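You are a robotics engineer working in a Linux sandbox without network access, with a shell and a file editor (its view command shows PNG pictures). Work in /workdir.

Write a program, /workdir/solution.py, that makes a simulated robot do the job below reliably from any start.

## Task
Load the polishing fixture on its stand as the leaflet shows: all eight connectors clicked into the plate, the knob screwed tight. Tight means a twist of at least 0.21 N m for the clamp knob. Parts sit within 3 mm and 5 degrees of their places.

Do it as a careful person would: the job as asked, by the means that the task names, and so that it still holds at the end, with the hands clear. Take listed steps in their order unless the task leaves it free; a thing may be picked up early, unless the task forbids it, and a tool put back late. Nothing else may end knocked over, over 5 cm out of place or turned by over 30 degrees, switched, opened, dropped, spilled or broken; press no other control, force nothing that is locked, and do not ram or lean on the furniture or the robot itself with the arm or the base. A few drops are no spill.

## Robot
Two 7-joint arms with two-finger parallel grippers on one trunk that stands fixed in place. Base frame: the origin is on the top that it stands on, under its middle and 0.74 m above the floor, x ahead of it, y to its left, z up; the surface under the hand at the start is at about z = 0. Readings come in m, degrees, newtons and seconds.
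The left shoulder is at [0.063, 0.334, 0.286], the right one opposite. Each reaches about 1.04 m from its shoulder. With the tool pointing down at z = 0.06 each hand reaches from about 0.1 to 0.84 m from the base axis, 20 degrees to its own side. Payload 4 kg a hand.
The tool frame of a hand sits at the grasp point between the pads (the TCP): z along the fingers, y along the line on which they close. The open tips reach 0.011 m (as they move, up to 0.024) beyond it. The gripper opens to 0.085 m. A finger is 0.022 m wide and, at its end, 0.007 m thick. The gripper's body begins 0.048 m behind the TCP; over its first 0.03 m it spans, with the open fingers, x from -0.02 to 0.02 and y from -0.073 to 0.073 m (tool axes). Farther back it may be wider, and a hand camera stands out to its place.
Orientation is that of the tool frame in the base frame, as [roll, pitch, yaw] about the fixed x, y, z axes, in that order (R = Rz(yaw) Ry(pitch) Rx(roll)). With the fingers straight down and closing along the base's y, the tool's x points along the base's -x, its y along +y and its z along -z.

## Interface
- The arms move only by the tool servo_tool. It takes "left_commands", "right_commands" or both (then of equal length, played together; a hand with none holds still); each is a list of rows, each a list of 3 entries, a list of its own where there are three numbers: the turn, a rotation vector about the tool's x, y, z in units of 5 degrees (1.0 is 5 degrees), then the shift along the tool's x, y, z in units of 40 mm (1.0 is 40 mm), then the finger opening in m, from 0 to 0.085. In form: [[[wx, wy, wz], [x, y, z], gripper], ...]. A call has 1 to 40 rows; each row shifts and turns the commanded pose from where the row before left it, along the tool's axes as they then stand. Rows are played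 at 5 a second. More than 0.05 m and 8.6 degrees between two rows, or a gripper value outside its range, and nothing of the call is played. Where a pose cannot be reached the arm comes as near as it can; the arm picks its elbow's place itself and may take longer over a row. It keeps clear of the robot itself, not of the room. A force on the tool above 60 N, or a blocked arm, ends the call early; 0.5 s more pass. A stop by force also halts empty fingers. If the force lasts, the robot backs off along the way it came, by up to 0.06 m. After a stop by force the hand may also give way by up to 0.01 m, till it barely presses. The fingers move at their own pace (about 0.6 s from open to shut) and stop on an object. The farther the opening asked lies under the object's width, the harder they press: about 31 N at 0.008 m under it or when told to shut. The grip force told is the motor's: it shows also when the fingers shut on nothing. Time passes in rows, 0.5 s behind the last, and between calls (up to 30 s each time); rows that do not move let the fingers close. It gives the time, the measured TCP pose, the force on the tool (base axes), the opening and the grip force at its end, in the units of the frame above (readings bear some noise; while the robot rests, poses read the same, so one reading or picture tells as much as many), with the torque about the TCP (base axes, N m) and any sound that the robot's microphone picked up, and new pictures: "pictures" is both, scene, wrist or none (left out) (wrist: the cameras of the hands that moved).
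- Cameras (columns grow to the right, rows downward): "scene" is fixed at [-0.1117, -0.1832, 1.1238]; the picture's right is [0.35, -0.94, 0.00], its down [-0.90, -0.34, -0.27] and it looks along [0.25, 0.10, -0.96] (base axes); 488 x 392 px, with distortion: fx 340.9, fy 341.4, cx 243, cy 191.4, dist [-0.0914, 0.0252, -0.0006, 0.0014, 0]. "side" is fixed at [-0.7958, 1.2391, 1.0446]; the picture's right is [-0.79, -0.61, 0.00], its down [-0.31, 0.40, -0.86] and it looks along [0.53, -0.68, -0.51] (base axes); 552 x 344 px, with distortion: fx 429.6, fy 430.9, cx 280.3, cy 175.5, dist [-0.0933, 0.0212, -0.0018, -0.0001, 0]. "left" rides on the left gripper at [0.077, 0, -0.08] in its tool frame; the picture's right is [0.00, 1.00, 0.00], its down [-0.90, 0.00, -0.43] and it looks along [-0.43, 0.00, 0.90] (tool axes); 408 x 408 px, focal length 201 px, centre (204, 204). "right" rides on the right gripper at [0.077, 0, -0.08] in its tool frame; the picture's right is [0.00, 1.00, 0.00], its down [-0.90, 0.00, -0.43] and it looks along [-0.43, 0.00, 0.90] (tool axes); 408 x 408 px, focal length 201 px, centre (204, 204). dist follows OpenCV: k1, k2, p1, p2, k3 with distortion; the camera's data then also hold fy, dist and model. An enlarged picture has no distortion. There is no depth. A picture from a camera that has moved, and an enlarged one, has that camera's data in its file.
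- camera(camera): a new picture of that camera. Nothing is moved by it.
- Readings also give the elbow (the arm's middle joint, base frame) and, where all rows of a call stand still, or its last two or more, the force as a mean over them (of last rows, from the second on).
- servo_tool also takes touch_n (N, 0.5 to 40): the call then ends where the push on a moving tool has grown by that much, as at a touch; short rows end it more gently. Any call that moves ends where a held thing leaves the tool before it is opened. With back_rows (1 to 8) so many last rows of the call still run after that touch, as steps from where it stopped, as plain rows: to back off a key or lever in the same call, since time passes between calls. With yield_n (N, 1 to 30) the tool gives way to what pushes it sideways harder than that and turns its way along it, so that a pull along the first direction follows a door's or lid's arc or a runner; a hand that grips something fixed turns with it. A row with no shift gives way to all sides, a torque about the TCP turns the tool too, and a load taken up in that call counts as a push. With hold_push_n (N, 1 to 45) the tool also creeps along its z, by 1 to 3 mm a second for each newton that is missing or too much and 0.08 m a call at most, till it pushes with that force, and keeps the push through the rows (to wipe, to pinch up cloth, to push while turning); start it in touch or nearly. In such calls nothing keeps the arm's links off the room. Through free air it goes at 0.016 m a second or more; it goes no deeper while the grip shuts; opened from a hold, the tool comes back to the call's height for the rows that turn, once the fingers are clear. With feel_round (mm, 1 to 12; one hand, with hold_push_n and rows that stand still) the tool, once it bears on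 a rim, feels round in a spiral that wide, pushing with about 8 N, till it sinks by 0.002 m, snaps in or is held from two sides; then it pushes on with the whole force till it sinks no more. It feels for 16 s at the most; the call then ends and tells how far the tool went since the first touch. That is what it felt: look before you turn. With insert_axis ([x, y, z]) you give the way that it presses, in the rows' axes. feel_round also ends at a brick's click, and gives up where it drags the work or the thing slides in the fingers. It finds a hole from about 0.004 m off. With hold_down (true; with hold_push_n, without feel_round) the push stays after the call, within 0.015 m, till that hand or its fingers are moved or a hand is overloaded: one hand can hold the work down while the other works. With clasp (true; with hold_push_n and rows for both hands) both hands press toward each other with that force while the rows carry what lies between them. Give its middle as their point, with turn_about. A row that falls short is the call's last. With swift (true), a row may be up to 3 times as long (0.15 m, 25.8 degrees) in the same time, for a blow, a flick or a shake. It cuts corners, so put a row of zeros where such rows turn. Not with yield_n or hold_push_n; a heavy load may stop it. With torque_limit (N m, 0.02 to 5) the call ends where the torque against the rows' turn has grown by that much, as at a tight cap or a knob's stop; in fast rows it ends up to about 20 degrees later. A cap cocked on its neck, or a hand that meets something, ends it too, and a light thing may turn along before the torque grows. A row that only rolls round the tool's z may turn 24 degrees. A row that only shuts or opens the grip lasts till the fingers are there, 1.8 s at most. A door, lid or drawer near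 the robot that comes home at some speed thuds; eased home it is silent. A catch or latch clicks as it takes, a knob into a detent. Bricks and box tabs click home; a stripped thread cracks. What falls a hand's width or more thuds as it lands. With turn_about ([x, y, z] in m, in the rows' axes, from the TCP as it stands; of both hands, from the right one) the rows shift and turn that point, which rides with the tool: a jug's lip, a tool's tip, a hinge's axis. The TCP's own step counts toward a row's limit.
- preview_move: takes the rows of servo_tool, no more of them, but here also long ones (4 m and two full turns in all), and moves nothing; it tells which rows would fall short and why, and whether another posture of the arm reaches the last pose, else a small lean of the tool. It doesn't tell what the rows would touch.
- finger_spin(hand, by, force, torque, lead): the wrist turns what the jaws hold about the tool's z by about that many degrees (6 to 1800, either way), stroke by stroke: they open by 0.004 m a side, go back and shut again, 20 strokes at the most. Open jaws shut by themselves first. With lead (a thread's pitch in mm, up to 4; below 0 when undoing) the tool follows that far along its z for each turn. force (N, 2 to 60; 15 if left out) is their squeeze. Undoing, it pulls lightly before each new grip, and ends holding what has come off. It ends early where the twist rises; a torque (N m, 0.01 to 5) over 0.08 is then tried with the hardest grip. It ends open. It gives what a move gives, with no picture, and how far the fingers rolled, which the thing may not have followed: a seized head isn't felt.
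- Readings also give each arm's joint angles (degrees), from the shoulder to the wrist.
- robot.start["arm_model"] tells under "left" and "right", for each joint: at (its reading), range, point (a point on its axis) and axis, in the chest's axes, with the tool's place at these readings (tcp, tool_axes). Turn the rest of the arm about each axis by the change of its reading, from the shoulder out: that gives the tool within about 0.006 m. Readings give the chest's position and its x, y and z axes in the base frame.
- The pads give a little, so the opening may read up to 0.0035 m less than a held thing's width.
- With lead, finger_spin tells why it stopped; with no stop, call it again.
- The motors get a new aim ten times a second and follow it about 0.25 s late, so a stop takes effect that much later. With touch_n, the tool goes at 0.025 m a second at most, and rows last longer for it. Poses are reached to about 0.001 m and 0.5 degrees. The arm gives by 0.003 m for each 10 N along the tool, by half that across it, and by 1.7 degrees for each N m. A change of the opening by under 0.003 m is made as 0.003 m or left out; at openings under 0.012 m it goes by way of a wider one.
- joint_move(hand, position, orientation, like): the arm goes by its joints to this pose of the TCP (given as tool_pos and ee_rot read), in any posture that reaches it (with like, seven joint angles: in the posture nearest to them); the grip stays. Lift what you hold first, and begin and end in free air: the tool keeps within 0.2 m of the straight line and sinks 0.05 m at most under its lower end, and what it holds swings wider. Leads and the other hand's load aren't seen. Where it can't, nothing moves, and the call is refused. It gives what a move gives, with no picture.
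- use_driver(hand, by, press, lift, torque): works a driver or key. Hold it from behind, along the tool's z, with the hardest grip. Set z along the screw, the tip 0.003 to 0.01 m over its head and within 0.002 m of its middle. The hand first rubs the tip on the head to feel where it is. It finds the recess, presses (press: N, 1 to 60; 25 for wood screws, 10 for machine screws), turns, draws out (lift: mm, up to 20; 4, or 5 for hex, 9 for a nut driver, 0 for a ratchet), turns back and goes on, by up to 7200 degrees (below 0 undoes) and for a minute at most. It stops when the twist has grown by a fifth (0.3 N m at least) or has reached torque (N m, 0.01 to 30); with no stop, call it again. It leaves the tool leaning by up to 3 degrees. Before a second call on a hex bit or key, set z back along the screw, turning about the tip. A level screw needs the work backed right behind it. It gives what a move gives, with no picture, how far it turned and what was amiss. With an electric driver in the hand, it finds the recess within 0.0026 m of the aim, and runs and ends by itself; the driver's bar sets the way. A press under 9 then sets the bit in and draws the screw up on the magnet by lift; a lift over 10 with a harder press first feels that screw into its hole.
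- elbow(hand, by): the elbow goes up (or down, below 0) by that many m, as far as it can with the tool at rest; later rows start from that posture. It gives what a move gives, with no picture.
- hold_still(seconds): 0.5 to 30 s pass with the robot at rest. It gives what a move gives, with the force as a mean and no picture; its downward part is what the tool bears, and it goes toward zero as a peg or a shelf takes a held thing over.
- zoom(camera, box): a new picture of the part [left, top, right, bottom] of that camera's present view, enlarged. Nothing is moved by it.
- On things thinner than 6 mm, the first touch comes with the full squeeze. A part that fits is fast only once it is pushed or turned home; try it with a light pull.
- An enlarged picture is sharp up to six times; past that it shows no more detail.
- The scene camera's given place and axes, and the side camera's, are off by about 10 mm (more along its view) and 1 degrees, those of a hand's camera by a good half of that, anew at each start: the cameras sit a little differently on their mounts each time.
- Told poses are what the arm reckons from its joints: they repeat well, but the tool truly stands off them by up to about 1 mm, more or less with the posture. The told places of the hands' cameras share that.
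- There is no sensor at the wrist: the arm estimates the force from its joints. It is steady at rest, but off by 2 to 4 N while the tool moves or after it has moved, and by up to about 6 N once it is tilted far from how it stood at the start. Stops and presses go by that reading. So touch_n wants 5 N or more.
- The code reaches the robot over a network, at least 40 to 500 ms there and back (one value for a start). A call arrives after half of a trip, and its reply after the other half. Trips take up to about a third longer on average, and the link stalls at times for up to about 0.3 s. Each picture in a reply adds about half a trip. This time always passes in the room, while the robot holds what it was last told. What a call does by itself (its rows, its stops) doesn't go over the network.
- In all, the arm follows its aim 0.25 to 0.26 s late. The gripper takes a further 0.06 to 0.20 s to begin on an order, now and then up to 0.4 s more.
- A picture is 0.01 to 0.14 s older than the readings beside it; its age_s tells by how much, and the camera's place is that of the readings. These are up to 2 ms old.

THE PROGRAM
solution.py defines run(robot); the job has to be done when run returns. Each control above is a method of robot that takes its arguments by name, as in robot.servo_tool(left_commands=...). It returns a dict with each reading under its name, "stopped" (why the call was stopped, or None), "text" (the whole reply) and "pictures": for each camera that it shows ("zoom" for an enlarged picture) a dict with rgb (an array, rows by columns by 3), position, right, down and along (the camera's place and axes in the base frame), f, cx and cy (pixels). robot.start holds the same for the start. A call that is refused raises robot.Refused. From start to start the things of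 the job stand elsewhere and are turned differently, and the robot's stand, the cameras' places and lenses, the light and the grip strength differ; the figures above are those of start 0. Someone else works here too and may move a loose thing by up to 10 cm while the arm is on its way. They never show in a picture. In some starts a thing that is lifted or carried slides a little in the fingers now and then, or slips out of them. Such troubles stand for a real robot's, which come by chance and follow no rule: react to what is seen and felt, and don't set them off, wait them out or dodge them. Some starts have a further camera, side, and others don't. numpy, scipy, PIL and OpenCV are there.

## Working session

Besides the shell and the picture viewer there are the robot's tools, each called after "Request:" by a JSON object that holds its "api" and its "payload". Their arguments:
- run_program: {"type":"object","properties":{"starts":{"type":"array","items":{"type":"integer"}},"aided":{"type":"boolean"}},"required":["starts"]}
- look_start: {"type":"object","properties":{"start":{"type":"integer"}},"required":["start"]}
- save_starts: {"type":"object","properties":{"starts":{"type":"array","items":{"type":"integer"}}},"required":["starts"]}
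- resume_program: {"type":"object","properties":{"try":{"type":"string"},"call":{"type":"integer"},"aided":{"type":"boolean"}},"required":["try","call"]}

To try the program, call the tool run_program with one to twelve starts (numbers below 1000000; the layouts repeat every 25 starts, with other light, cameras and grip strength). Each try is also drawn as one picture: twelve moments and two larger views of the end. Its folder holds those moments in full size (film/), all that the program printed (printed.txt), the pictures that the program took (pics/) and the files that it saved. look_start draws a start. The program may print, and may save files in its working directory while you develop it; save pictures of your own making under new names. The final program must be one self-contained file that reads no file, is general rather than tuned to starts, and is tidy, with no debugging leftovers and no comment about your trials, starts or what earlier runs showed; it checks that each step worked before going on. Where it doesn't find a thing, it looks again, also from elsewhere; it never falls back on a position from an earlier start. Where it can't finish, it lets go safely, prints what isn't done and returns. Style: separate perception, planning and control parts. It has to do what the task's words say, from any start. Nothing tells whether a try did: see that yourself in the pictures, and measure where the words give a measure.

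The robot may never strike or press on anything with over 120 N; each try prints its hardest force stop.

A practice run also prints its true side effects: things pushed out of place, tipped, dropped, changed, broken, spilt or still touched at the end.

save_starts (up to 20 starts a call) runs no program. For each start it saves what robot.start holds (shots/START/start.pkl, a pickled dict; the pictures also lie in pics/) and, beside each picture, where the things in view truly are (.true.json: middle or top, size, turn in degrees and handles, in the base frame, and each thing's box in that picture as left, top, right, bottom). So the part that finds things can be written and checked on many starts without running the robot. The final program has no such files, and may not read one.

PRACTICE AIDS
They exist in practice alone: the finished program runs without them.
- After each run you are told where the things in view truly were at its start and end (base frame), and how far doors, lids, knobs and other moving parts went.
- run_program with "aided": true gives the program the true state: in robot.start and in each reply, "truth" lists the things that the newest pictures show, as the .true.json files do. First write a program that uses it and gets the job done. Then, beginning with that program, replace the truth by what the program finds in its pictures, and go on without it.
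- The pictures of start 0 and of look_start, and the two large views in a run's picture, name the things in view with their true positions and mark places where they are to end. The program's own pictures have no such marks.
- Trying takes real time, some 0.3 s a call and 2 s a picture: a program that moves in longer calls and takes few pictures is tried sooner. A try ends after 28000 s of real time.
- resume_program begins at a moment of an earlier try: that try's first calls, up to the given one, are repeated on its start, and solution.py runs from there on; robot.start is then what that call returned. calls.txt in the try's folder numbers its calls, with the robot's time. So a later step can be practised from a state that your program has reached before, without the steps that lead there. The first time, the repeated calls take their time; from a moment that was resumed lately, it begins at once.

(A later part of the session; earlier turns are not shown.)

Request:
{"api": "run_program", "payload": {"starts": [17,18,19,41,27,30,32,34,39,28,31,50]}}

```text
start 17: the program ran to its end; ended at 843 s after 378 calls; force stops 0; side effects: none; picture: runs/029_start17/film.png
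truly, at the start (base frame, m): polishing plate middle [0.243, 0.269, 0.047], turned -97.0 degrees; boot guide middle [0.304, 0.492, 0.015], turned -157.0 degrees; large ring weight middle [0.171, -0.406, 0.007], turned -25.0 degrees; small ring weight middle [0.015, -0.215, 0.007], turned 178.0 degrees; cured connector middle [0.103, -0.005, 0.036], turned -68.0 degrees; cured connector middle [0.118, -0.044, 0.036], turned -68.0 degrees; cured connector middle [0.134, -0.083, 0.036], turned -68.0 degrees; cured connector middle [0.15, -0.122, 0.036], turned -68.0 degrees; cured connector middle [0.308, -0.045, 0.036], turned -93.0 degrees; cured connector middle [0.306, -0.087, 0.036], turned -93.0 degrees; cured connector middle [0.304, -0.129, 0.036], turned -93.0 degrees; cured connector middle [0.302, -0.171, 0.036], turned -93.0 degrees; clamp knob middle [0.302, 0.136, 0.009], turned 5.0 degrees; leaflet middle [0.481, 0.1, 0.133], turned -86.0 degrees; far connector holder middle [0.305, -0.108, 0.009], turned -93.0 degrees
truly, at the end (base frame, m): polishing plate middle [0.205, 0.05, 0.077], turned -89.0 degrees; boot guide middle [0.205, 0.05, 0.073], turned 47.0 degrees; large ring weight middle [0.205, 0.05, 0.094], turned -68.0 degrees; small ring weight middle [0.205, 0.049, 0.108], turned -119.0 degrees; cured connector middle [0.161, 0.031, 0.061], turned 91.0 degrees; cured connector middle [0.186, 0.094, 0.061], turned -89.0 degrees; cured connector middle [0.188, 0.005, 0.061], turned -89.0 degrees; cured connector middle [0.16, 0.067, 0.061], turned 91.0 degrees; cured connector middle [0.249, 0.07, 0.061], turned -88.0 degrees; cured connector middle [0.225, 0.006, 0.061], turned -89.0 degrees; cured connector middle [0.222, 0.095, 0.061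], turned -88.0 degrees; cured connector middle [0.25, 0.033, 0.061], turned -88.0 degrees; clamp knob middle [0.205, 0.05, 0.124], turned -35.0 degrees
Setback: the polishing plate isn't seen in its place.
Setback: a joint move was refused: it found no way there; nothing moved.
Setback: a joint move was refused: it found no way there; nothing moved.
Setback: a joint move was refused: it found no way there; nothing moved.
The fixture is loaded and the knob is tight.
end {'calls': 365, 't': 842.9, 'pics': 118}

start 18: the program ran to its end; ended at 722 s after 368 calls; force stops 0; side effects: none; picture: runs/029_start18/film.png
truly, at the start (base frame, m): polishing plate middle [0.119, 0.104, 0.047], turned 86.0 degrees; boot guide middle [0.356, 0.302, 0.015], turned -56.0 degrees; large ring weight middle [0.288, -0.469, 0.007], turned 99.0 degrees; small ring weight middle [0.434, -0.338, 0.007], turned -29.0 degrees; cured connector middle [0.178, -0.263, 0.036], turned -89.0 degrees; cured connector middle [0.179, -0.305, 0.036], turned -89.0 degrees; cured connector middle [0.179, -0.347, 0.036], turned -89.0 degrees; cured connector middle [0.18, -0.389, 0.036], turned -89.0 degrees; cured connector middle [0.271, -0.229, 0.036], turned -98.0 degrees; cured connector middle [0.266, -0.27, 0.036], turned -98.0 degrees; cured connector middle [0.26, -0.312, 0.036], turned -98.0 degrees; cured connector middle [0.255, -0.354, 0.036], turned -98.0 degrees; clamp knob middle [0.371, 0.132, 0.009], turned 177.0 degrees; leaflet middle [0.517, -0.065, 0.133], turned -89.0 degrees; far connector holder middle [0.263, -0.291, 0.009], turned -98.0 degrees; near connector holder middle [0.179, -0.326, 0.009], turned -89.0 degrees
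truly, at the end (base frame, m): polishing plate middle [0.255, -0.1, 0.077], turned 91.0 degrees; boot guide middle [0.256, -0.1, 0.073], turned -134.0 degrees; large ring weight middle [0.255, -0.099, 0.094], turned -95.0 degrees; small ring weight middle [0.255, -0.1, 0.108], turned 48.0 degrees; cured connector middle [0.238, -0.144, 0.061], turned -88.0 degrees; cured connector middle [0.21, -0.082, 0.061], turned 91.0 degrees; cured connector middle [0.211, -0.119, 0.061], turned -89.0 degrees; cured connector middle [0.236, -0.056, 0.061], turned -88.0 degrees; cured connector middle [0.272, -0.055, 0.061], turned -89.0 degrees; cured connector middle [0.274, -0.144, 0.061], turned -87.0 degrees; cured connector middle [0.3, -0.117, 0.061], turned -89.0 degrees; cured connector middle [0.299, -0.08, 0.061], turned -88.0 degrees; clamp knob middle [0.255, -0.1, 0.124], turned 157.0 degrees
Setback: a joint move was refused: it found no way there; nothing moved.
Setback: a joint move was refused: it found no way there; nothing moved.
Setback: a joint move was refused: it found no way there; nothing moved.
Setback: a joint move was refused: it found no way there; nothing moved.
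Setback: a joint move was refused: it found no way there; nothing moved.
Setback: a joint move was refused: it found no way there; nothing moved.
The fixture is loaded and the knob is tight.
end {'calls': 355, 't': 721.8, 'pics': 96}

start 19: the program ran to its end; ended at 822 s after 366 calls; force stops 0; side effects: none; picture: runs/029_start19/film.png
truly, at the start (base frame, m): polishing plate middle [0.15, 0.182, 0.047], turned -150.0 degrees; boot guide middle [0.21, 0.4, 0.015], turned -35.0 degrees; large ring weight middle [0.161, -0.386, 0.007], turned 179.0 degrees; small ring weight middle [0.098, -0.221, 0.007], turned 142.0 degrees; cured connector middle [0.19, -0.127, 0.036], turned -76.0 degrees; cured connector middle [0.2, -0.168, 0.036], turned -76.0 degrees; cured connector middle [0.21, -0.209, 0.036], turned -76.0 degrees; cured connector middle [0.22, -0.249, 0.036], turned -76.0 degrees; cured connector middle [0.332, -0.127, 0.036], turned -94.0 degrees; cured connector middle [0.329, -0.169, 0.036], turned -94.0 degrees; cured connector middle [0.327, -0.211, 0.036], turned -94.0 degrees; cured connector middle [0.324, -0.253, 0.036], turned -94.0 degrees; clamp knob middle [0.288, 0.136, 0.009], turned -24.0 degrees; leaflet middle [0.472, -0.007, 0.133], turned -89.0 degrees; far connector holder middle [0.328, -0.19, 0.009], turned -94.0 degrees; near connector holder middle [0.205, -0.188, 0.009], turned -76.0 degrees
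truly, at the end (base frame, m): polishing plate middle [0.255, 0.0, 0.077], turned -89.0 degrees; boot guide middle [0.255, 0.0, 0.073], turned 2.0 degrees; large ring weight middle [0.255, 0.001, 0.094], turned 167.0 degrees; small ring weight middle [0.255, 0.0, 0.108], turned 69.0 degrees; cured connector middle [0.211, -0.019, 0.061], turned 91.0 degrees; cured connector middle [0.236, 0.044, 0.061], turned -89.0 degrees; cured connector middle [0.21, 0.017, 0.061], turned -88.0 degrees; cured connector middle [0.238, -0.045, 0.061], turned -88.0 degrees; cured connector middle [0.272, 0.045, 0.061], turned -91.0 degrees; cured connector middle [0.299, 0.02, 0.061], turned -88.0 degrees; cured connector middle [0.275, -0.044, 0.061], turned -88.0 degrees; cured connector middle [0.3, -0.017, 0.061], turned -88.0 degrees; clamp knob middle [0.255, 0.0, 0.124], turned -41.0 degrees
Setback: a joint move was refused: it found no way there; nothing moved.
Setback: a joint move was refused: it found no way there; nothing moved.
Setback: a joint move was refused: it found no way there; nothing moved.
Setback: a joint move was refused: it found no way there; nothing moved.
Setback: a joint move was refused: it found no way there; nothing moved.
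Setback: a joint move was refused: it found no way there; nothing moved.
Setback: the small ring weight has slid in the fingers.
The fixture is loaded and the knob is tight.
end {'calls': 353, 't': 821.8, 'pics': 104}

start 41: the program ran to its end; ended at 813 s after 404 calls; force stops 0; side effects: none; picture: runs/029_start41/film.png
truly, at the start (base frame, m): polishing plate middle [0.22, -0.031, 0.047], turned -36.0 degrees; boot guide middle [0.124, 0.193, 0.015], turned -99.0 degrees; large ring weight middle [0.061, -0.485, 0.007], turned 95.0 degrees; small ring weight middle [0.394, -0.484, 0.007], turned -115.0 degrees; cured connector middle [0.187, -0.371, 0.036], turned -74.0 degrees; cured connector middle [0.198, -0.411, 0.036], turned -74.0 degrees; cured connector middle [0.21, -0.452, 0.036], turned -74.0 degrees; cured connector middle [0.222, -0.492, 0.036], turned -74.0 degrees; cured connector middle [0.344, -0.277, 0.036], turned -99.0 degrees; cured connector middle [0.338, -0.318, 0.036], turned -99.0 degrees; cured connector middle [0.331, -0.36, 0.036], turned -99.0 degrees; cured connector middle [0.324, -0.401, 0.036], turned -99.0 degrees; clamp knob middle [0.403, 0.05, 0.009], turned 79.0 degrees; leaflet middle [0.511, -0.196, 0.133], turned -91.0 degrees; near connector holder middle [0.204, -0.431, 0.009], turned -74.0 degrees; far connector holder middle [0.334, -0.339, 0.009], turned -99.0 degrees
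truly, at the end (base frame, m): polishing plate middle [0.255, -0.2, 0.077], turned -88.0 degrees; boot guide middle [0.255, -0.2, 0.073], turned -134.0 degrees; large ring weight middle [0.255, -0.2, 0.094], turned 94.0 degrees; small ring weight middle [0.255, -0.2, 0.108], turned -88.0 degrees; cured connector middle [0.21, -0.183, 0.061], turned -89.0 degrees; cured connector middle [0.238, -0.245, 0.061], turned 91.0 degrees; cured connector middle [0.211, -0.22, 0.061], turned -89.0 degrees; cured connector middle [0.235, -0.156, 0.061], turned 91.0 degrees; cured connector middle [0.299, -0.18, 0.061], turned -89.0 degrees; cured connector middle [0.275, -0.244, 0.061], turned -89.0 degrees; cured connector middle [0.272, -0.155, 0.061], turned -89.0 degrees; clamp knob middle [0.255, -0.2, 0.124], turned 50.0 degrees
Setback: the large ring weight has slid in the fingers.
The fixture is loaded and the knob is tight.
end {'calls': 391, 't': 812.5, 'pics': 116}

start 27: the program ran to its end; ended at 693 s after 376 calls; force stops 0; side effects: none; picture: runs/029_start27/film.png
truly, at the start (base frame, m): polishing plate middle [0.054, -0.143, 0.047], turned 136.0 degrees; boot guide middle [-0.168, -0.096, 0.015], turned -99.0 degrees; large ring weight middle [0.371, -0.518, 0.007], turned 156.0 degrees; small ring weight middle [0.652, -0.332, 0.007], turned 144.0 degrees; cured connector middle [0.185, -0.364, 0.036], turned -25.0 degrees; cured connector middle [0.223, -0.382, 0.036], turned -25.0 degrees; cured connector middle [0.261, -0.4, 0.036], turned -25.0 degrees; cured connector middle [0.299, -0.418, 0.036], turned -25.0 degrees; cured connector middle [0.364, -0.379, 0.036], turned -19.0 degrees; cured connector middle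 [0.404, -0.392, 0.036], turned -19.0 degrees; cured connector middle [0.444, -0.406, 0.036], turned -19.0 degrees; cured connector middle [0.484, -0.419, 0.036], turned -19.0 degrees; clamp knob middle [0.358, -0.218, 0.009], turned -92.0 degrees; leaflet middle [0.461, -0.048, 0.133], turned -37.0 degrees; far connector holder middle [0.424, -0.399, 0.009], turned -19.0 degrees; near connector holder middle [0.242, -0.391, 0.009], turned -25.0 degrees
truly, at the end (base frame, m): polishing plate middle [0.251, -0.244, 0.077], turned 136.0 degrees; boot guide middle [0.251, -0.245, 0.073], turned -44.0 degrees; large ring weight middle [0.252, -0.244, 0.094], turned -174.0 degrees; small ring weight middle [0.251, -0.244, 0.108], turned -140.0 degrees; cured connector middle [0.234, -0.289, 0.061], turned 136.0 degrees; cured connector middle [0.206, -0.227, 0.061], turned 136.0 degrees; cured connector middle [0.271, -0.288, 0.061], turned -44.0 degrees; cured connector middle [0.207, -0.264, 0.061], turned 136.0 degrees; cured connector middle [0.295, -0.225, 0.061], turned -44.0 degrees; cured connector middle [0.232, -0.2, 0.061], turned 137.0 degrees; cured connector middle [0.296, -0.262, 0.061], turned -44.0 degrees; cured connector middle [0.268, -0.199, 0.061], turned 136.0 degrees; clamp knob middle [0.251, -0.244, 0.124], turned -126.0 degrees
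Setback: a joint move was refused: it found no way there; nothing moved.
Setback: a joint move was refused: it found no way there; nothing moved.
Setback: a joint move was refused: it found no way there; nothing moved.
The fixture is loaded and the knob is tight.
end {'calls': 363, 't': 693.1, 'pics': 102}

start 30: the program ran to its end; ended at 653 s after 561 calls; force stops 0; side effects: none; picture: runs/029_start30/film.png
truly, at the start (base frame, m): polishing plate middle [0.138, -0.019, 0.047], turned -171.0 degrees; boot guide middle [0.16, 0.175, 0.015], turned -107.0 degrees; large ring weight middle [0.41, -0.45, 0.007], turned 6.0 degrees; small ring weight middle [0.317, -0.557, 0.007], turned 171.0 degrees; cured connector middle [0.181, -0.329, 0.036], turned -105.0 degrees; cured connector middle [0.17, -0.369, 0.036], turned -105.0 degrees; cured connector middle [0.159, -0.41, 0.036], turned -105.0 degrees; cured connector middle [0.148, -0.45, 0.036], turned -105.0 degrees; cured connector middle [0.29, -0.344, 0.036], turned -99.0 degrees; cured connector middle [0.284, -0.385, 0.036], turned -99.0 degrees; cured connector middle [0.277, -0.427, 0.036], turned -99.0 degrees; cured connector middle [0.27, -0.468, 0.036], turned -99.0 degrees; clamp knob middle [0.25, 0.058, 0.009], turned -143.0 degrees; leaflet middle [0.483, -0.132, 0.133], turned -101.0 degrees; far connector holder middle [0.28, -0.406, 0.009], turned -99.0 degrees; near connector holder middle [0.164, -0.389, 0.009], turned -105.0 degrees
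truly, at the end (base frame, m): polishing plate middle [0.255, -0.2, 0.077], turned -92.0 degrees; boot guide middle [0.16, 0.175, 0.015], turned -107.0 degrees; large ring weight middle [0.41, -0.45, 0.007], turned 6.0 degrees; small ring weight middle [0.317, -0.557, 0.007], turned 171.0 degrees; cured connector middle [0.181, -0.329, 0.036], turned -105.0 degrees; cured connector middle [0.17, -0.369, 0.036], turned -105.0 degrees; cured connector middle [0.159, -0.41, 0.036], turned -105.0 degrees; cured connector middle [0.2, -0.469, 0.004], turned -100.0 degrees; cured connector middle [0.275, -0.156, 0.061], turned -92.0 degrees; cured connector middle [0.299, -0.22, 0.061], turned -92.0 degrees; cured connector middle [0.301, -0.183, 0.061], turned -90.0 degrees; cured connector middle [0.272, -0.245, 0.061], turned -92.0 degrees; clamp knob middle [0.25, 0.058, 0.009], turned -143.0 degrees
Setback: the right arm didn't arrive: stopped (right hand): the held thing left the tool; the commanded pose is now the measured one.
Setback: the connector slipped out.
Setback: the connector isn't seen in its place.
Setback: the connector isn't seen in its place.
Setback: the fingers didn't close on the connector.
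Setback: the connector isn't seen in its place.
Setback: the fingers didn't close on the connector.
Setback: the fingers didn't close on the connector.
Setback: the connector isn't seen in its place.
Setback: the connector isn't seen in its place.
Setback: the connector isn't seen in its place.
Setback: the connector isn't seen in its place.
Setback: the connector isn't seen in its place.
Setback: the connector isn't seen in its place.
Setback: the connector isn't seen in its place.
Setback: the connector isn't seen in its place.
Stopped (Failure): the connector isn't found.
Not done: the near four connectors, the boot guide, the large ring weight, the small ring weight, the clamp knob.
end {'calls': 561, 't': 653.2, 'pics': 295}

start 32: the program ran to its end; ended at 780 s after 424 calls; force stops 0; side effects: none; picture: runs/029_start32/film.png
truly, at the start (base frame, m): polishing plate middle [0.243, 0.027, 0.047], turned -50.0 degrees; boot guide middle [0.358, 0.27, 0.015], turned 83.0 degrees; large ring weight middle [0.214, -0.611, 0.007], turned 75.0 degrees; small ring weight middle [0.422, -0.524, 0.007], turned 133.0 degrees; cured connector middle [0.15, -0.315, 0.036], turned -79.0 degrees; cured connector middle [0.158, -0.356, 0.036], turned -79.0 degrees; cured connector middle [0.166, -0.398, 0.036], turned -79.0 degrees; cured connector middle [0.174, -0.439, 0.036], turned -79.0 degrees; cured connector middle [0.284, -0.377, 0.036], turned -75.0 degrees; cured connector middle [0.295, -0.418, 0.036], turned -75.0 degrees; cured connector middle [0.306, -0.458, 0.036], turned -75.0 degrees; cured connector middle [0.317, -0.499, 0.036], turned -75.0 degrees; clamp knob middle [0.442, 0.014, 0.009], turned 85.0 degrees;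 leaflet middle [0.462, -0.242, 0.133], turned -92.0 degrees; far connector holder middle [0.3, -0.438, 0.009], turned -75.0 degrees; near connector holder middle [0.162, -0.377, 0.009], turned -79.0 degrees
truly, at the end (base frame, m): polishing plate middle [0.255, -0.2, 0.077], turned -89.0 degrees; boot guide middle [0.255, -0.201, 0.073], turned 47.0 degrees; large ring weight middle [0.256, -0.201, 0.094], turned 137.0 degrees; small ring weight middle [0.255, -0.201, 0.108], turned -180.0 degrees; cured connector middle [0.21, -0.183, 0.061], turned 91.0 degrees; cured connector middle [0.237, -0.245, 0.061], turned -89.0 degrees; cured connector middle [0.211, -0.219, 0.061], turned -89.0 degrees; clamp knob middle [0.255, -0.2, 0.124], turned 62.0 degrees
Setback: the boot guide isn't seen in its place.
The fixture is loaded and the knob is tight.
end {'calls': 411, 't': 780.1, 'pics': 125}

start 34: the program ran to its end; ended at 930 s after 429 calls; force stops 0; side effects: none; picture: runs/029_start34/film.png
truly, at the start (base frame, m): polishing plate middle [0.134, 0.16, 0.047], turned 169.0 degrees; boot guide middle [0.2, 0.346, 0.015], turned -107.0 degrees; large ring weight middle [0.293, -0.432, 0.007], turned 73.0 degrees; small ring weight middle [0.39, -0.367, 0.007], turned 52.0 degrees; cured connector middle [0.213, -0.15, 0.036], turned -117.0 degrees; cured connector middle [0.194, -0.188, 0.036], turned -117.0 degrees; cured connector middle [0.176, -0.225, 0.036], turned -117.0 degrees; cured connector middle [0.157, -0.263, 0.036], turned -117.0 degrees; cured connector middle [0.33, -0.122, 0.036], turned -81.0 degrees; cured connector middle [0.337, -0.164, 0.036], turned -81.0 degrees; cured connector middle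 [0.343, -0.205, 0.036], turned -81.0 degrees; cured connector middle [0.35, -0.246, 0.036], turned -81.0 degrees; clamp knob middle [0.474, 0.192, 0.009], turned -5.0 degrees; leaflet middle [0.491, -0.064, 0.133], turned -89.0 degrees; far connector holder middle [0.34, -0.184, 0.009], turned -81.0 degrees; leaflet middle [0.876, -0.08, 0.133], turned 90.0 degrees
truly, at the end (base frame, m): polishing plate middle [0.255, 0.0, 0.077], turned 92.0 degrees; boot guide middle [0.255, 0.001, 0.073], turned -134.0 degrees; large ring weight middle [0.255, 0.001, 0.094], turned 167.0 degrees; small ring weight middle [0.256, 0.001, 0.108], turned 165.0 degrees; cured connector middle [0.211, -0.019, 0.061], turned -88.0 degrees; cured connector middle [0.235, 0.044, 0.061], turned -89.0 degrees; cured connector middle [0.238, -0.045, 0.061], turned -87.0 degrees; cured connector middle [0.21, 0.017, 0.06], turned 91.0 degrees; cured connector middle [0.3, -0.017, 0.061], turned -89.0 degrees; cured connector middle [0.275, -0.044, 0.061], turned -88.0 degrees; cured connector middle [0.272, 0.045, 0.061], turned -89.0 degrees; cured connector middle [0.299, 0.02, 0.061], turned 91.0 degrees; clamp knob middle [0.255, 0.0, 0.124], turned -117.0 degrees
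Setback: the boot guide doesn't go down.
Setback: the large ring weight slipped out.
Setback: something was moved.
The fixture is loaded and the knob is tight.
end {'calls': 416, 't': 929.6, 'pics': 142}

start 39: the program ran to its end; ended at 869 s after 423 calls; force stops 0; side effects: none; picture: runs/029_start39/film.png
truly, at the start (base frame, m): polishing plate middle [0.114, -0.095, 0.047], turned 20.0 degrees; boot guide middle [-0.092, -0.213, 0.015], turned 67.0 degrees; large ring weight middle [0.421, -0.588, 0.007], turned -149.0 degrees; small ring weight middle [0.486, -0.322, 0.007], turned -137.0 degrees; cured connector middle [0.299, -0.406, 0.036], turned -66.0 degrees; cured connector middle [0.316, -0.444, 0.036], turned -66.0 degrees; cured connector middle [0.333, -0.482, 0.036], turned -66.0 degrees; cured connector middle [0.351, -0.52, 0.036], turned -66.0 degrees; cured connector middle [0.404, -0.346, 0.036], turned -54.0 degrees; cured connector middle [0.429, -0.38, 0.036], turned -54.0 degrees; cured connector middle [0.454, -0.414, 0.036], turned -54.0 degrees; cured connector middle [0.478, -0.448, 0.036], turned -54.0 degrees; clamp knob middle [0.29, -0.137, 0.009], turned -178.0 degrees; leaflet middle [0.382, 0.017, 0.133], turned -40.0 degrees; far connector holder middle [0.441, -0.397, 0.009], turned -54.0 degrees; near connector holder middle [0.325, -0.463, 0.009], turned -66.0 degrees
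truly, at the end (base frame, m): polishing plate middle [0.251, -0.244, 0.077], turned -44.0 degrees; boot guide middle [0.251, -0.245, 0.073], turned 135.0 degrees; large ring weight middle [0.251, -0.245, 0.094], turned -153.0 degrees; small ring weight middle [0.251, -0.245, 0.108], turned -153.0 degrees; cured connector middle [0.207, -0.227, 0.061], turned -44.0 degrees; cured connector middle [0.27, -0.288, 0.061], turned -44.0 degrees; cured connector middle [0.234, -0.289, 0.061], turned -45.0 degrees; cured connector middle [0.207, -0.263, 0.061], turned 137.0 degrees; cured connector middle [0.232, -0.2, 0.061], turned -44.0 degrees; cured connector middle [0.295, -0.225, 0.061], turned -44.0 degrees; cured connector middle [0.269, -0.199, 0.061], turned -44.0 degrees; cured connector middle [0.296, -0.262, 0.061], turned -44.0 degrees; clamp knob middle [0.251, -0.244, 0.124], turned 128.0 degrees
Setback: the clamp knob has slid in the fingers.
The fixture is loaded and the knob is tight.
end {'calls': 410, 't': 869.2, 'pics': 128}

start 28: the program ran to its end; ended at 624 s after 350 calls; force stops 0; side effects: none; picture: runs/029_start28/film.png
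truly, at the start (base frame, m): polishing plate middle [0.213, 0.188, 0.047], turned 156.0 degrees; boot guide middle [0.264, 0.451, 0.015], turned 110.0 degrees; large ring weight middle [0.281, -0.431, 0.007], turned 53.0 degrees; small ring weight middle [0.486, -0.26, 0.007], turned -78.0 degrees; cured connector middle [0.161, -0.05, 0.036], turned -86.0 degrees; cured connector middle [0.164, -0.092, 0.036], turned -86.0 degrees; cured connector middle [0.167, -0.134, 0.036], turned -86.0 degrees; cured connector middle [0.17, -0.176, 0.036], turned -86.0 degrees; cured connector middle [0.323, -0.126, 0.036], turned -88.0 degrees; cured connector middle [0.325, -0.168, 0.036], turned -88.0 degrees; cured connector middle [0.326, -0.21, 0.036], turned -88.0 degrees; cured connector middle [0.328, -0.252, 0.036], turned -88.0 degrees; clamp knob middle [0.339, 0.158, 0.009], turned -15.0 degrees; leaflet middle [0.492, 0.058, 0.133], turned -88.0 degrees; far connector holder middle [0.326, -0.189, 0.009], turned -88.0 degrees; near connector holder middle [0.166, -0.113, 0.009], turned -86.0 degrees
truly, at the end (base frame, m): polishing plate middle [0.255, 0.0, 0.077], turned 91.0 degrees; boot guide middle [0.255, 0.0, 0.073], turned 91.0 degrees; large ring weight middle [0.255, 0.0, 0.095], turned 68.0 degrees; small ring weight middle [0.255, 0.0, 0.108], turned 13.0 degrees; cured connector middle [0.238, -0.045, 0.061], turned -89.0 degrees; cured connector middle [0.211, -0.02, 0.061], turned -89.0 degrees; cured connector middle [0.21, 0.017, 0.061], turned 91.0 degrees; cured connector middle [0.236, 0.044, 0.061], turned -89.0 degrees; cured connector middle [0.275, -0.044, 0.061], turned -88.0 degrees; cured connector middle [0.272, 0.045, 0.061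], turned -89.0 degrees; cured connector middle [0.299, 0.019, 0.061], turned -89.0 degrees; cured connector middle [0.3, -0.017, 0.061], turned -89.0 degrees; clamp knob middle [0.255, 0.0, 0.124], turned 4.0 degrees
Setback: the fingers didn't close on the small ring weight.
Setback: something was moved.
The fixture is loaded and the knob is tight.
end {'calls': 337, 't': 624.2, 'pics': 100}

start 31: the program ran to its end; ended at 611 s after 355 calls; force stops 0; side effects: none; picture: runs/029_start31/film.png
truly, at the start (base frame, m): polishing plate middle [0.13, 0.156, 0.047], turned 132.0 degrees; boot guide middle [0.246, 0.357, 0.015], turned -15.0 degrees; large ring weight middle [0.208, -0.377, 0.007], turned -161.0 degrees; small ring weight middle [0.363, -0.374, 0.007], turned -147.0 degrees; cured connector middle [0.161, -0.044, 0.036], turned -88.0 degrees; cured connector middle [0.163, -0.086, 0.036], turned -88.0 degrees; cured connector middle [0.164, -0.128, 0.036], turned -88.0 degrees; cured connector middle [0.165, -0.17, 0.036], turned -88.0 degrees; cured connector middle [0.232, -0.13, 0.036], turned -84.0 degrees; cured connector middle [0.237, -0.172, 0.036], turned -84.0 degrees; cured connector middle [0.241, -0.214, 0.036], turned -84.0 degrees; cured connector middle [0.246, -0.255, 0.036], turned -84.0 degrees; clamp knob middle [0.361, 0.319, 0.009], turned 71.0 degrees; leaflet middle [0.501, -0.012, 0.133], turned -79.0 degrees; far connector holder middle [0.239, -0.193, 0.009], turned -84.0 degrees; near connector holder middle [0.163, -0.107, 0.009], turned -88.0 degrees
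truly, at the end (base frame, m): polishing plate middle [0.255, 0.0, 0.077], turned 92.0 degrees; boot guide middle [0.255, 0.0, 0.073], turned -89.0 degrees; large ring weight middle [0.255, 0.0, 0.094], turned -70.0 degrees; small ring weight middle [0.255, 0.0, 0.108], turned -43.0 degrees; cured connector middle [0.235, 0.044, 0.061], turned -88.0 degrees; cured connector middle [0.272, 0.045, 0.061], turned -88.0 degrees; cured connector middle [0.299, 0.019, 0.061], turned -88.0 degrees; clamp knob middle [0.255, 0.0, 0.124], turned -10.0 degrees
Setback: the polishing plate isn't seen in its place.
Setback: a joint move was refused: it found no way there; nothing moved.
Setback: a joint move was refused: it found no way there; nothing moved.
Setback: a joint move was refused: it found no way there; nothing moved.
The fixture is loaded and the knob is tight.
end {'calls': 342, 't': 611.2, 'pics': 107}

start 50: the program ran to its end; ended at 649 s after 358 calls; force stops 0; side effects: none; picture: runs/029_start50/film.png
truly, at the start (base frame, m): polishing plate middle [0.221, 0.239, 0.047], turned 32.0 degrees; boot guide middle [0.197, 0.452, 0.015], turned -12.0 degrees; large ring weight middle [0.296, -0.411, 0.007], turned -36.0 degrees; small ring weight middle [0.011, -0.189, 0.007], turned -132.0 degrees; cured connector middle [0.341, -0.121, 0.036], turned -112.0 degrees; cured connector middle [0.326, -0.16, 0.036], turned -112.0 degrees; cured connector middle [0.31, -0.199, 0.036], turned -112.0 degrees; cured connector middle [0.295, -0.238, 0.036], turned -112.0 degrees; clamp knob middle [0.121, -0.059, 0.009], turned -91.0 degrees; leaflet middle [0.509, -0.003, 0.133], turned -93.0 degrees; far connector holder middle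 [0.318, -0.179, 0.009], turned -112.0 degrees; near connector holder middle [0.217, -0.194, 0.009], turned -86.0 degrees
truly, at the end (base frame, m): polishing plate middle [0.255, 0.0, 0.077], turned 91.0 degrees; boot guide middle [0.255, 0.0, 0.073], turned -133.0 degrees; large ring weight middle [0.255, 0.0, 0.094], turned -20.0 degrees; small ring weight middle [0.255, 0.0, 0.108], turned -100.0 degrees; cured connector middle [0.238, -0.045, 0.061], turned -88.0 degrees; cured connector middle [0.21, 0.017, 0.061], turned 91.0 degrees; cured connector middle [0.236, 0.044, 0.061], turned -89.0 degrees; cured connector middle [0.211, -0.02, 0.061], turned -88.0 degrees; cured connector middle [0.275, -0.044, 0.061], turned -88.0 degrees; cured connector middle [0.272, 0.045, 0.061], turned -89.0 degrees; cured connector middle [0.299, 0.019, 0.061], turned -89.0 degrees; cured connector middle [0.3, -0.017, 0.061], turned -88.0 degrees; clamp knob middle [0.255, 0.0, 0.124], turned -65.0 degrees
The fixture is loaded and the knob is tight.
end {'calls': 345, 't': 648.8, 'pics': 106}
```

```bash
cd /workdir && grep -h TIGHT runs/029_*/debug.txt | cut -c1-420; grep -A1 -h TIGHT runs/029_*/debug.txt | grep finge | cut -c1-220 | head -12
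```

```text
[359 t816] TIGHT [('open', -0.11), ('shut', 0.03), (-1.5, np.float64(0.6), -0.27), (-3, np.float64(2.3), -0.22), (-4.5, np.float64(3.6), -0.31), (-6, np.float64(5.4), -0.35), (-9, np.float64(8.3), -0.24), (-12, np.float64(11.5), 0.0), (-16, np.float64(15.3), -0.13), (-20, np.float64(19.5), -0.35), (-30, np.float64(29.8), 0.12), (-40, np.float64(39.9), 0.05), ('open', -0.04)]
[350 t696] TIGHT [('open', 0.0), ('shut', -0.13), (-1.5, np.float64(1.1), -0.39), (-3, np.float64(2.4), -0.18), (-4.5, np.float64(3.9), -0.36), (-6, np.float64(5.5), -0.37), (-9, np.float64(8.3), -0.34), (-12, np.float64(11.9), -0.21), (-16, np.float64(15.8), -0.17), (-20, np.float64(19.7), -0.17), (-30, np.float64(29.9), -0.14), (-40, np.float64(40.1), -0.17), ('open', -0.14)]
[347 t796] TIGHT [('open', 0.33), ('shut', 0.21), (-1.5, np.float64(0.9), -0.02), (-3, np.float64(2.6), 0.22), (-4.5, np.float64(4.0), 0.05), (-6, np.float64(5.7), 0.15), (-9, np.float64(8.7), 0.1), (-12, np.float64(11.8), 0.24), (-16, np.float64(15.9), 0.21), (-20, np.float64(19.7), 0.16), (-30, np.float64(30.2), 0.23), (-40, np.float64(40.1), 0.27), ('open', 0.21)]
[358 t673] TIGHT [('open', 0.18), ('shut', -0.13), (-1.5, np.float64(1.0), -0.34), (-3, np.float64(2.5), -0.27), (-4.5, np.float64(4.0), 0.19), (-6, np.float64(5.5), 0.2), (-9, np.float64(8.8), 0.29), (-12, np.float64(11.4), 0.0), (-16, np.float64(15.8), -0.02), (-20, np.float64(19.9), 0.01), (-30, np.float64(29.8), 0.11), (-40, np.float64(40.0), 0.09), ('open', 0.03)]
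[331 t601] TIGHT [('open', 0.08), ('shut', -0.01), (-1.5, np.float64(0.8), -0.16), (-3, np.float64(2.3), -0.07), (-4.5, np.float64(3.9), 0.08), (-6, np.float64(5.3), -0.01), (-9, np.float64(8.6), -0.18), (-12, np.float64(11.6), -0.2), (-16, np.float64(15.5), -0.01), (-20, np.float64(19.6), -0.08), (-30, np.float64(29.8), 0.04), (-40, np.float64(39.9), -0.04), ('open', -0.09)]
[336 t589] TIGHT [('open', -0.03), ('shut', 0.0), (-1.5, np.float64(1.2), -0.33), (-3, np.float64(2.4), -0.47), (-4.5, np.float64(4.1), -0.38), (-6, np.float64(5.5), -0.31), (-9, np.float64(8.6), -0.19), (-12, np.float64(11.7), -0.15), (-16, np.float64(15.6), -0.04), (-20, np.float64(19.7), -0.09), (-30, np.float64(30.0), 0.06), (-40, np.float64(40.1), 0.06), ('open', 0.06)]
[406 t758] TIGHT [('open', -0.01), ('shut', -0.12), (-1.5, np.float64(1.1), -0.3), (-3, np.float64(2.7), -0.19), (-4.5, np.float64(4.1), -0.28), (-6, np.float64(5.7), -0.05), (-9, np.float64(8.9), -0.1), (-12, np.float64(11.7), -0.25), (-16, np.float64(15.9), -0.16), (-20, np.float64(20.0), -0.23), (-30, np.float64(30.4), -0.22), (-40, np.float64(40.2), -0.16), ('open', -0.12)]
[410 t905] TIGHT [('open', 0.07), ('shut', 0.05), (-1.5, np.float64(0.8), -0.14), (-3, np.float64(2.2), 0.05), (-4.5, np.float64(3.8), -0.17), (-6, np.float64(5.3), -0.16), (-9, np.float64(8.4), -0.13), (-12, np.float64(11.6), -0.27), (-16, np.float64(15.6), -0.11), (-20, np.float64(19.7), 0.07), (-30, np.float64(29.6), -0.06), (-40, np.float64(39.7), 0.01), ('open', 0.12)]
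[405 t846] TIGHT [('open', 0.0), ('shut', -0.2), (-1.5, np.float64(1.0), -0.25), (-3, np.float64(2.6), -0.09), (-4.5, np.float64(4.0), -0.04), (-6, np.float64(5.4), -0.18), (-9, np.float64(8.6), 0.06), (-12, np.float64(11.6), 0.0), (-16, np.float64(15.6), -0.11), (-20, np.float64(19.7), 0.0), (-30, np.float64(29.8), -0.05), (-40, np.float64(40.1), 0.05), ('open', 0.06)]
[386 t789] TIGHT [('open', -0.02), ('shut', -0.1), (-1.5, np.float64(1.0), -0.24), (-3, np.float64(2.5), -0.24), (-4.5, np.float64(3.9), -0.23), (-6, np.float64(5.5), -0.19), (-9, np.float64(8.4), -0.21), (-12, np.float64(11.6), -0.12), (-16, np.float64(15.7), -0.14), (-20, np.float64(19.7), -0.15), (-30, np.float64(29.8), -0.05), (-40, np.float64(40.1), 0.04), ('open', 0.03)]
[339 t627] TIGHT [('open', 0.0), ('shut', -0.05), (-1.5, np.float64(0.9), -0.25), (-3, np.float64(2.2), -0.3), (-4.5, np.float64(4.1), -0.29), (-6, np.float64(5.4), -0.3), (-9, np.float64(8.4), -0.21), (-12, np.float64(11.4), -0.07), (-16, np.float64(15.9), -0.06), (-20, np.float64(19.7), 0.03), (-30, np.float64(29.8), 0.31), (-40, np.float64(40.1), 0.2), ('open', 0.22)]
[360 t832]   finge l {'by': 200, 'force': 15, 'torque': 0.32, 'lead': 1.25} [205.3  50.2 140.2] F[ 1.5  1.2 -0.2] g46.7 the twist at the wrist rose to the torque asked for ['fingers rolled: 34.0', 'strokes: 2', 'stopped:
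[351 t711]   finge r {'by': 200, 'force': 15, 'torque': 0.32, 'lead': 1.25} [254.8 -99.6 143.3] F[-0.1 -0.6 -0.4] g47.3 the twist at the wrist rose to the torque asked for ['fingers rolled: 22.0', 'strokes: 2', 'stopped:
[348 t811]   finge r {'by': 200, 'force': 15, 'torque': 0.32, 'lead': 1.25} [255.    0.4 143.1] F[-1.2  0.3  2.1] g47.2 the twist at the wrist rose to the torque asked for ['fingers rolled: 44.0', 'strokes: 2', 'stopped:
[359 t687]   finge r {'by': 200, 'force': 15, 'torque': 0.32, 'lead': 1.25} [ 250.8 -244.   140.3] F[ 1.1  2.  -1.1] g46.8 the twist at the wrist rose to the torque asked for ['fingers rolled: 21.0', 'strokes: 2', 'stopp
[332 t615]   finge r {'by': 200, 'force': 15, 'torque': 0.32, 'lead': 1.25} [254.8  -0.4 139.9] F[-0.5  0.7 -0.4] g45.9 the twist at the wrist rose to the torque asked for ['fingers rolled: 22.0', 'strokes: 2', 'stopped:
[337 t603]   finge l {'by': 200, 'force': 15, 'torque': 0.32, 'lead': 1.25} [255.    0.7 145.1] F[-0.4 -0.8 -0.5] g47.1 the twist at the wrist rose to the torque asked for ['fingers rolled: 21.0', 'strokes: 2', 'stopped:
[407 t773]   finge r {'by': 200, 'force': 15, 'torque': 0.32, 'lead': 1.25} [ 255.7 -200.9  141. ] F[1.4 0.3 2. ] g46.9 the twist at the wrist rose to the torque asked for ['fingers rolled: 37.0', 'strokes: 2', 'stopped:
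[411 t920]   finge l {'by': 200, 'force': 15, 'torque': 0.32, 'lead': 1.25} [255.8   0.1 142. ] F[ 0.7  0.  -0.3] g46.9 the twist at the wrist rose to the torque asked for ['fingers rolled: 22.0', 'strokes: 2', 'stopped:
[406 t861]   finge r {'by': 200, 'force': 15, 'torque': 0.32, 'lead': 1.25} [ 251.6 -243.6  139.4] F[-0.1  0.8  1.4] g45.5 the twist at the wrist rose to the torque asked for ['fingers rolled: 22.0', 'strokes: 2', 'stopp
[387 t804]   finge r {'by': 200, 'force': 15, 'torque': 0.32, 'lead': 1.25} [ 255.2 -200.1  142.1] F[ 0.5  1.  -0.6] g46.8 the twist at the wrist rose to the torque asked for ['fingers rolled: 22.0', 'strokes: 2', 'stopp
[340 t641]   finge l {'by': 200, 'force': 15, 'torque': 0.32, 'lead': 1.25} [254.7  -0.1 143. ] F[0.9 1.7 2.5] g46.8 the twist at the wrist rose to the torque asked for ['fingers rolled: 21.0', 'strokes: 2', 'stopped: th
```

```bash
cd /workdir && grep -n "PICK\|PLACE\|PRINT" runs/029_start30/debug.txt | cut -c1-150 | sed -n 1,22p; n=$(grep -n "left the tool" runs/029_start30/debug.txt | head -1 | cut -d: -f1); sed -n $((n-12)),$((n+8))p runs/029_start30/debug.txt | cut -c1-220
```

```text
15:[19 t0] PICK polishing plate left y150 t0 c1 [140.27 -18.11   0.43]
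24:[29 t29] PLACE polishing plate left y150 t0 c0 [ 256.74 -199.4    29.6 ] 
36:[39 t41] PICK connector left y180 t15 c0 [ 290.83 -344.01    8.19]
44:[48 t52] PLACE connector left y180 t15 c0 [ 274.13 -155.47   34.56] 
60:[63 t70] PICK connector right y270 t-15 c1 [ 277.52 -427.01    8.87]
70:[74 t88] PLACE connector right y270 t-15 c2 [ 300.01 -181.67   34.33] 
86:[89 t111] PICK connector right y90 t15 c2 [ 283.63 -385.34    7.76]
96:[100 t131] PLACE connector right y90 t15 c2 [ 299.87 -217.96   33.9 ] 
112:[115 t146] PICK connector right y180 t0 c4 [ 269.99 -468.2     8.27]
120:[124 t161] PLACE connector right y180 t0 c12 [ 272.22 -245.26   33.63] 
135:[138 t176] PICK connector right y0 t30 c1 [ 148.54 -450.11    7.65]
145:[149 t195] PLACE connector right y180 t30 c1 [ 238.05 -155.98   33.74] 
147:[150 t197] PRINT Setback: the right arm didn't arrive: stopped (right hand): the held thing left the tool; the commanded pose is now the measured 
149:[151 t198] PRINT Setback: the connector slipped out.
154:[159 t202] PICK connector right y0 t15 c7 [ 191.59 -467.45    0.  ]
160:[166 t209] PRINT Setback: the connector isn't seen in its place.
165:[174 t213] PICK connector right y0 t15 c7 [ 191.86 -467.37    0.  ]
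171:[181 t220] PRINT Setback: the connector isn't seen in its place.
174:[185 t222] PICK connector right y0 t30 c1 [ 192.65 -468.37    0.  ]
183:[195 t236] PRINT Setback: the fingers didn't close on the connector.
184:[195 t236] PICK connector right y0 t15 c6 [ 193.27 -467.36   -0.  ]
190:[202 t244] PRINT Setback: the connector isn't seen in its place.
[137 t176]   servo r  [ 272.  -245.7  186.5] F[-1.1 -0.7  0.6] g16.9   
[138 t176] PICK connector right y0 t30 c1 [ 148.54 -450.11    7.65]
[139 t179]   joint r  [ 339.  -369.2  177.4] F[-0.9  0.5 -1.4] g16.9 dq1 q[ -68.   12.  -85.  138. -132.  -41.   25.]   
[140 t183]   joint r  [ 467.2 -458.9  238.7] F[-1.2 -0.9 -2.1] g16.9 dq1 q[-93.  15. -65. 133. -68.  12.  86.]   
[141 t187]   joint r  [ 146.3 -457.   186.5] F[-2.4 -3.5  0. ] g16.9 dq2 q[-117.   16.  -43.  129.   -6.   65.  151.]   
[143 t187]   fit#51 connector holder [ 164.22 -389.66    0.03] d[-0.7  -0.39  0.03] y74.9 s0.94/0.97
[145 t189]   servo r  [ 146.4 -457.    96.5] F[-0.2 -3.3  0.1] g16.9   
[146 t189]   fit#52 connector holder [ 164.6 -389.5   -0.2] d[ 0.39  0.16 -0.2 ] y74.9 s0.91/0.92
[147 t192]   servo r {'touch_n': 9} [ 146.8 -456.3   49.4] F[-1.1 -3.1 -1.2] g16.9   
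[148 t193]   servo r  [ 146.8 -456.4   49.4] F[-1.  -2.9 -1. ] g7.9   
[149 t195]   servo r  [ 146.9 -456.6  187.1] F[-1.6 -1.8 -2.9] g7.9   
[149 t195] PLACE connector right y180 t30 c1 [ 238.05 -155.98   33.74] 
[150 t197]   joint r  [ 177.4 -469.9  184.3] F[-0.8 -3.6 -0.4] g0.0 dq48 q[-113.   19.  -43.  127.   -8.   63.  146.] the held thing left the tool ['heard: thud', 'stopped (right hand): the held thing left the tool; the 
[150 t197] PRINT Setback: the right arm didn't arrive: stopped (right hand): the held thing left the tool; the commanded pose is now the measured one.
[151 t198]   servo r  [ 177.3 -469.9  184.2] F[-0.7 -3.6 -0.4] g16.9   
[151 t198] PRINT Setback: the connector slipped out.
[152 t200]   joint r  [ 171.  -479.   173.7] F[ 0.7 -1.6 -0.2] g16.9 dq4 q[-114.    9.  -41.  133.  -11.   54.  140.]   
[155 t200]   fit#55 connector [ 192.54 -467.17   -0.  ] d[ 1.24 -2.49 -0.  ] y74.2 s0.41/1.00
[156 t202]   joint r  [ 251.5 -480.   173.6] F[-1.  -2.  -1.9] g16.9 dq1 q[-98.  14. -44. 128. -11.  50. 121.]   
[159 t202]   fit#58 connector [ 191.59 -467.45    0.  ] d[-4.21 -2.77  0.  ] y76.1 s0.53/1.00
[159 t202] PICK connector right y0 t15 c7 [ 191.59 -467.45    0.  ]
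```

```bash
cd /workdir && for s in 17 18 19 27 31; do echo == $s; grep -B2 REFUSED runs/029_start$s/debug.txt | grep -v "^--" | cut -c1-190 | grep -v PRINT | head -12; done
```

```text
== 17
[248 t415] PLACE connector right y270 t15 c1 [160.85  30.73  33.75] 
[249 t419]   joint r  [120.8 205.2 164.6] F[0.1 2.1 0.5] g9.0 dq3 q[ 65.  29.  -4. 112. -62.  29. 122.]   
[250 t419] REFUSED joint_move it found no way there; nothing moved [  71.   18.  -20.  113. -153.  -53.   73.] [161.  31. 187.]
[250 t419] PLACE connector right y180 t0 c2 [160.85  30.73  33.75] 
[251 t419] REFUSED joint_move it found no way there; nothing moved [  55.   22.  -26.  113. -103.  -20.   92.] [257. 208. 234.]
[251 t419] PLACE connector right y180 t0 c1 [160.85  30.73  33.75] 
[252 t419] REFUSED joint_move it found no way there; nothing moved [  87.   17.    0.  113. -161.  -51.   81.] [161.  31. 187.]
== 18
[174 t257]   servo l  [ 235.7 -145.4  186. ] F[-0.7  1.  -1.4] g16.8   
[175 t257] PICK connector left y0 t-15 c6 [ 179.02 -305.23    8.26]
[176 t257] REFUSED joint_move it found no way there; nothing moved [  57.   49.  -45.   70. -143.  -60.  -12.] [ 180. -305.  187.]
[176 t257] PICK connector left y0 t-15 c7 [ 179.02 -305.23    8.26]
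[177 t257] REFUSED joint_move it found no way there; nothing moved [  50.   59.  -70.   70. -120.  -71.  -24.] [ 180. -305.  187.]
[179 t265]   joint l  [ 202.8 -530.6  404.7] F[ 0.5 -0.5 -0.2] g16.8 dq0 q[ 64.  47. -17.  56. -55.  24. -51.]   
[180 t269]   joint l  [ 204.2 -388.6  251.2] F[-1.6 -1.  -0.4] g16.8 dq1 q[ 74.  50.  -1.  43. -10.  69. -74.]   
[181 t269] REFUSED joint_move it found no way there; nothing moved [ 79.  53.   0.  45.  -0.  82. -80.] [ 179. -305.  186.]
[181 t269] PICK connector left y270 t0 c11 [ 179.02 -305.23    8.26]
[182 t269] REFUSED joint_move it found no way there; nothing moved [ 73.  54. -20.  45.  16.  83. -87.] [ 179. -305.  186.]
[182 t269] PICK connector left y270 t0 c12 [ 179.02 -305.23    8.26]
[183 t269] REFUSED joint_move it found no way there; nothing moved [ 86.  53.  20.  46. -16.  83. -72.] [ 179. -305.  186.]
== 19
[154 t256] PLACE connector right y270 t15 c1 [210.21  17.87  33.6 ] 
[155 t260]   joint r  [273.3 134.4 220.4] F[-0.5  0.6  0.9] g8.8 dq1 q[ 87.  17.  36. 121. 112. -25. -38.]   
[156 t260] REFUSED joint_move it found no way there; nothing moved [ 62.  17. -20. 114.  27.  50. -98.] [210.  18. 187.]
[156 t260] PLACE connector right y180 t0 c1 [210.98 -18.86  33.6 ] 
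[157 t260] REFUSED joint_move it found no way there; nothing moved [  40.   17.  -45.  120.   35.   51. -105.] [210. -19. 187.]
[157 t260] PLACE connector right y180 t0 c1 [210.21  17.87  33.6 ] 
[158 t260] REFUSED joint_move it found no way there; nothing moved [ 78.  16.   0. 115.  20.  47. -90.] [209.  18. 187.]
[158 t260] PLACE connector right y180 t0 c2 [210.21  17.87  33.6 ] 
[159 t260] REFUSED joint_move it found no way there; nothing moved [ 95.  16.  20. 116.  13.  46. -83.] [209.  18. 187.]
[159 t260] PLACE connector right y180 t0 c2 [210.98 -18.86  33.6 ] 
[160 t260] REFUSED joint_move it found no way there; nothing moved [  25.   27.  -70.  119.   47.   61. -119.] [210. -19. 187.]
[160 t260] PLACE connector right y180 t0 c2 [210.21  17.87  33.6 ] 
== 27
[171 t209] PLACE connector left y270 t15 c9 [ 232.33 -288.55   33.53] 
[172 t212]   joint l  [ 424.1 -426.4  220.4] F[-0.4 -1.8 -0.2] g8.6 dq3 q[ 57.  52.  -6.  60. -19.  24.  65.]   
[173 t212] REFUSED joint_move it found no way there; nothing moved [ 65.  59. -24.  44. -75. -40.  56.] [ 481. -502.  398.]
[173 t212] PLACE connector left y180 t0 c11 [ 232.33 -288.55   33.53] 
[174 t212] REFUSED joint_move it found no way there; nothing moved [ 67.  57. -13.  44. -85. -38.  58.] [ 515. -478.  398.]
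[174 t212] PLACE connector left y180 t0 c13 [ 232.33 -288.55   33.53] 
[175 t212] REFUSED joint_move it found no way there; nothing moved [ 64.  61. -38.  43. -62. -43.  54.] [ 443. -527.  411.]
== 31
[229 t246] PLACE connector right y270 t15 c1 [210.93  18.05  33.45] 
[230 t249]   joint r  [199.6 140.6 264.3] F[-1.9  0.   0.2] g8.7 dq1 q[ 25.  13. -38. 122. -55.  19. 112.]   
[231 t249] REFUSED joint_move it found no way there; nothing moved [  63.   18.  -20.  114. -153.  -51.   80.] [211.  18. 187.]
[231 t249] PLACE connector right y180 t0 c1 [210.93  18.05  33.45] 
[232 t249] REFUSED joint_move it found no way there; nothing moved [  44.   22.  -45.  113. -142.  -56.   69.] [211.  18. 188.]
[232 t249] PLACE connector right y180 t0 c1 [210.93  18.05  33.45] 
[233 t249] REFUSED joint_move it found no way there; nothing moved [  78.   16.    0.  114. -160.  -48.   88.] [211.  18. 188.]
```

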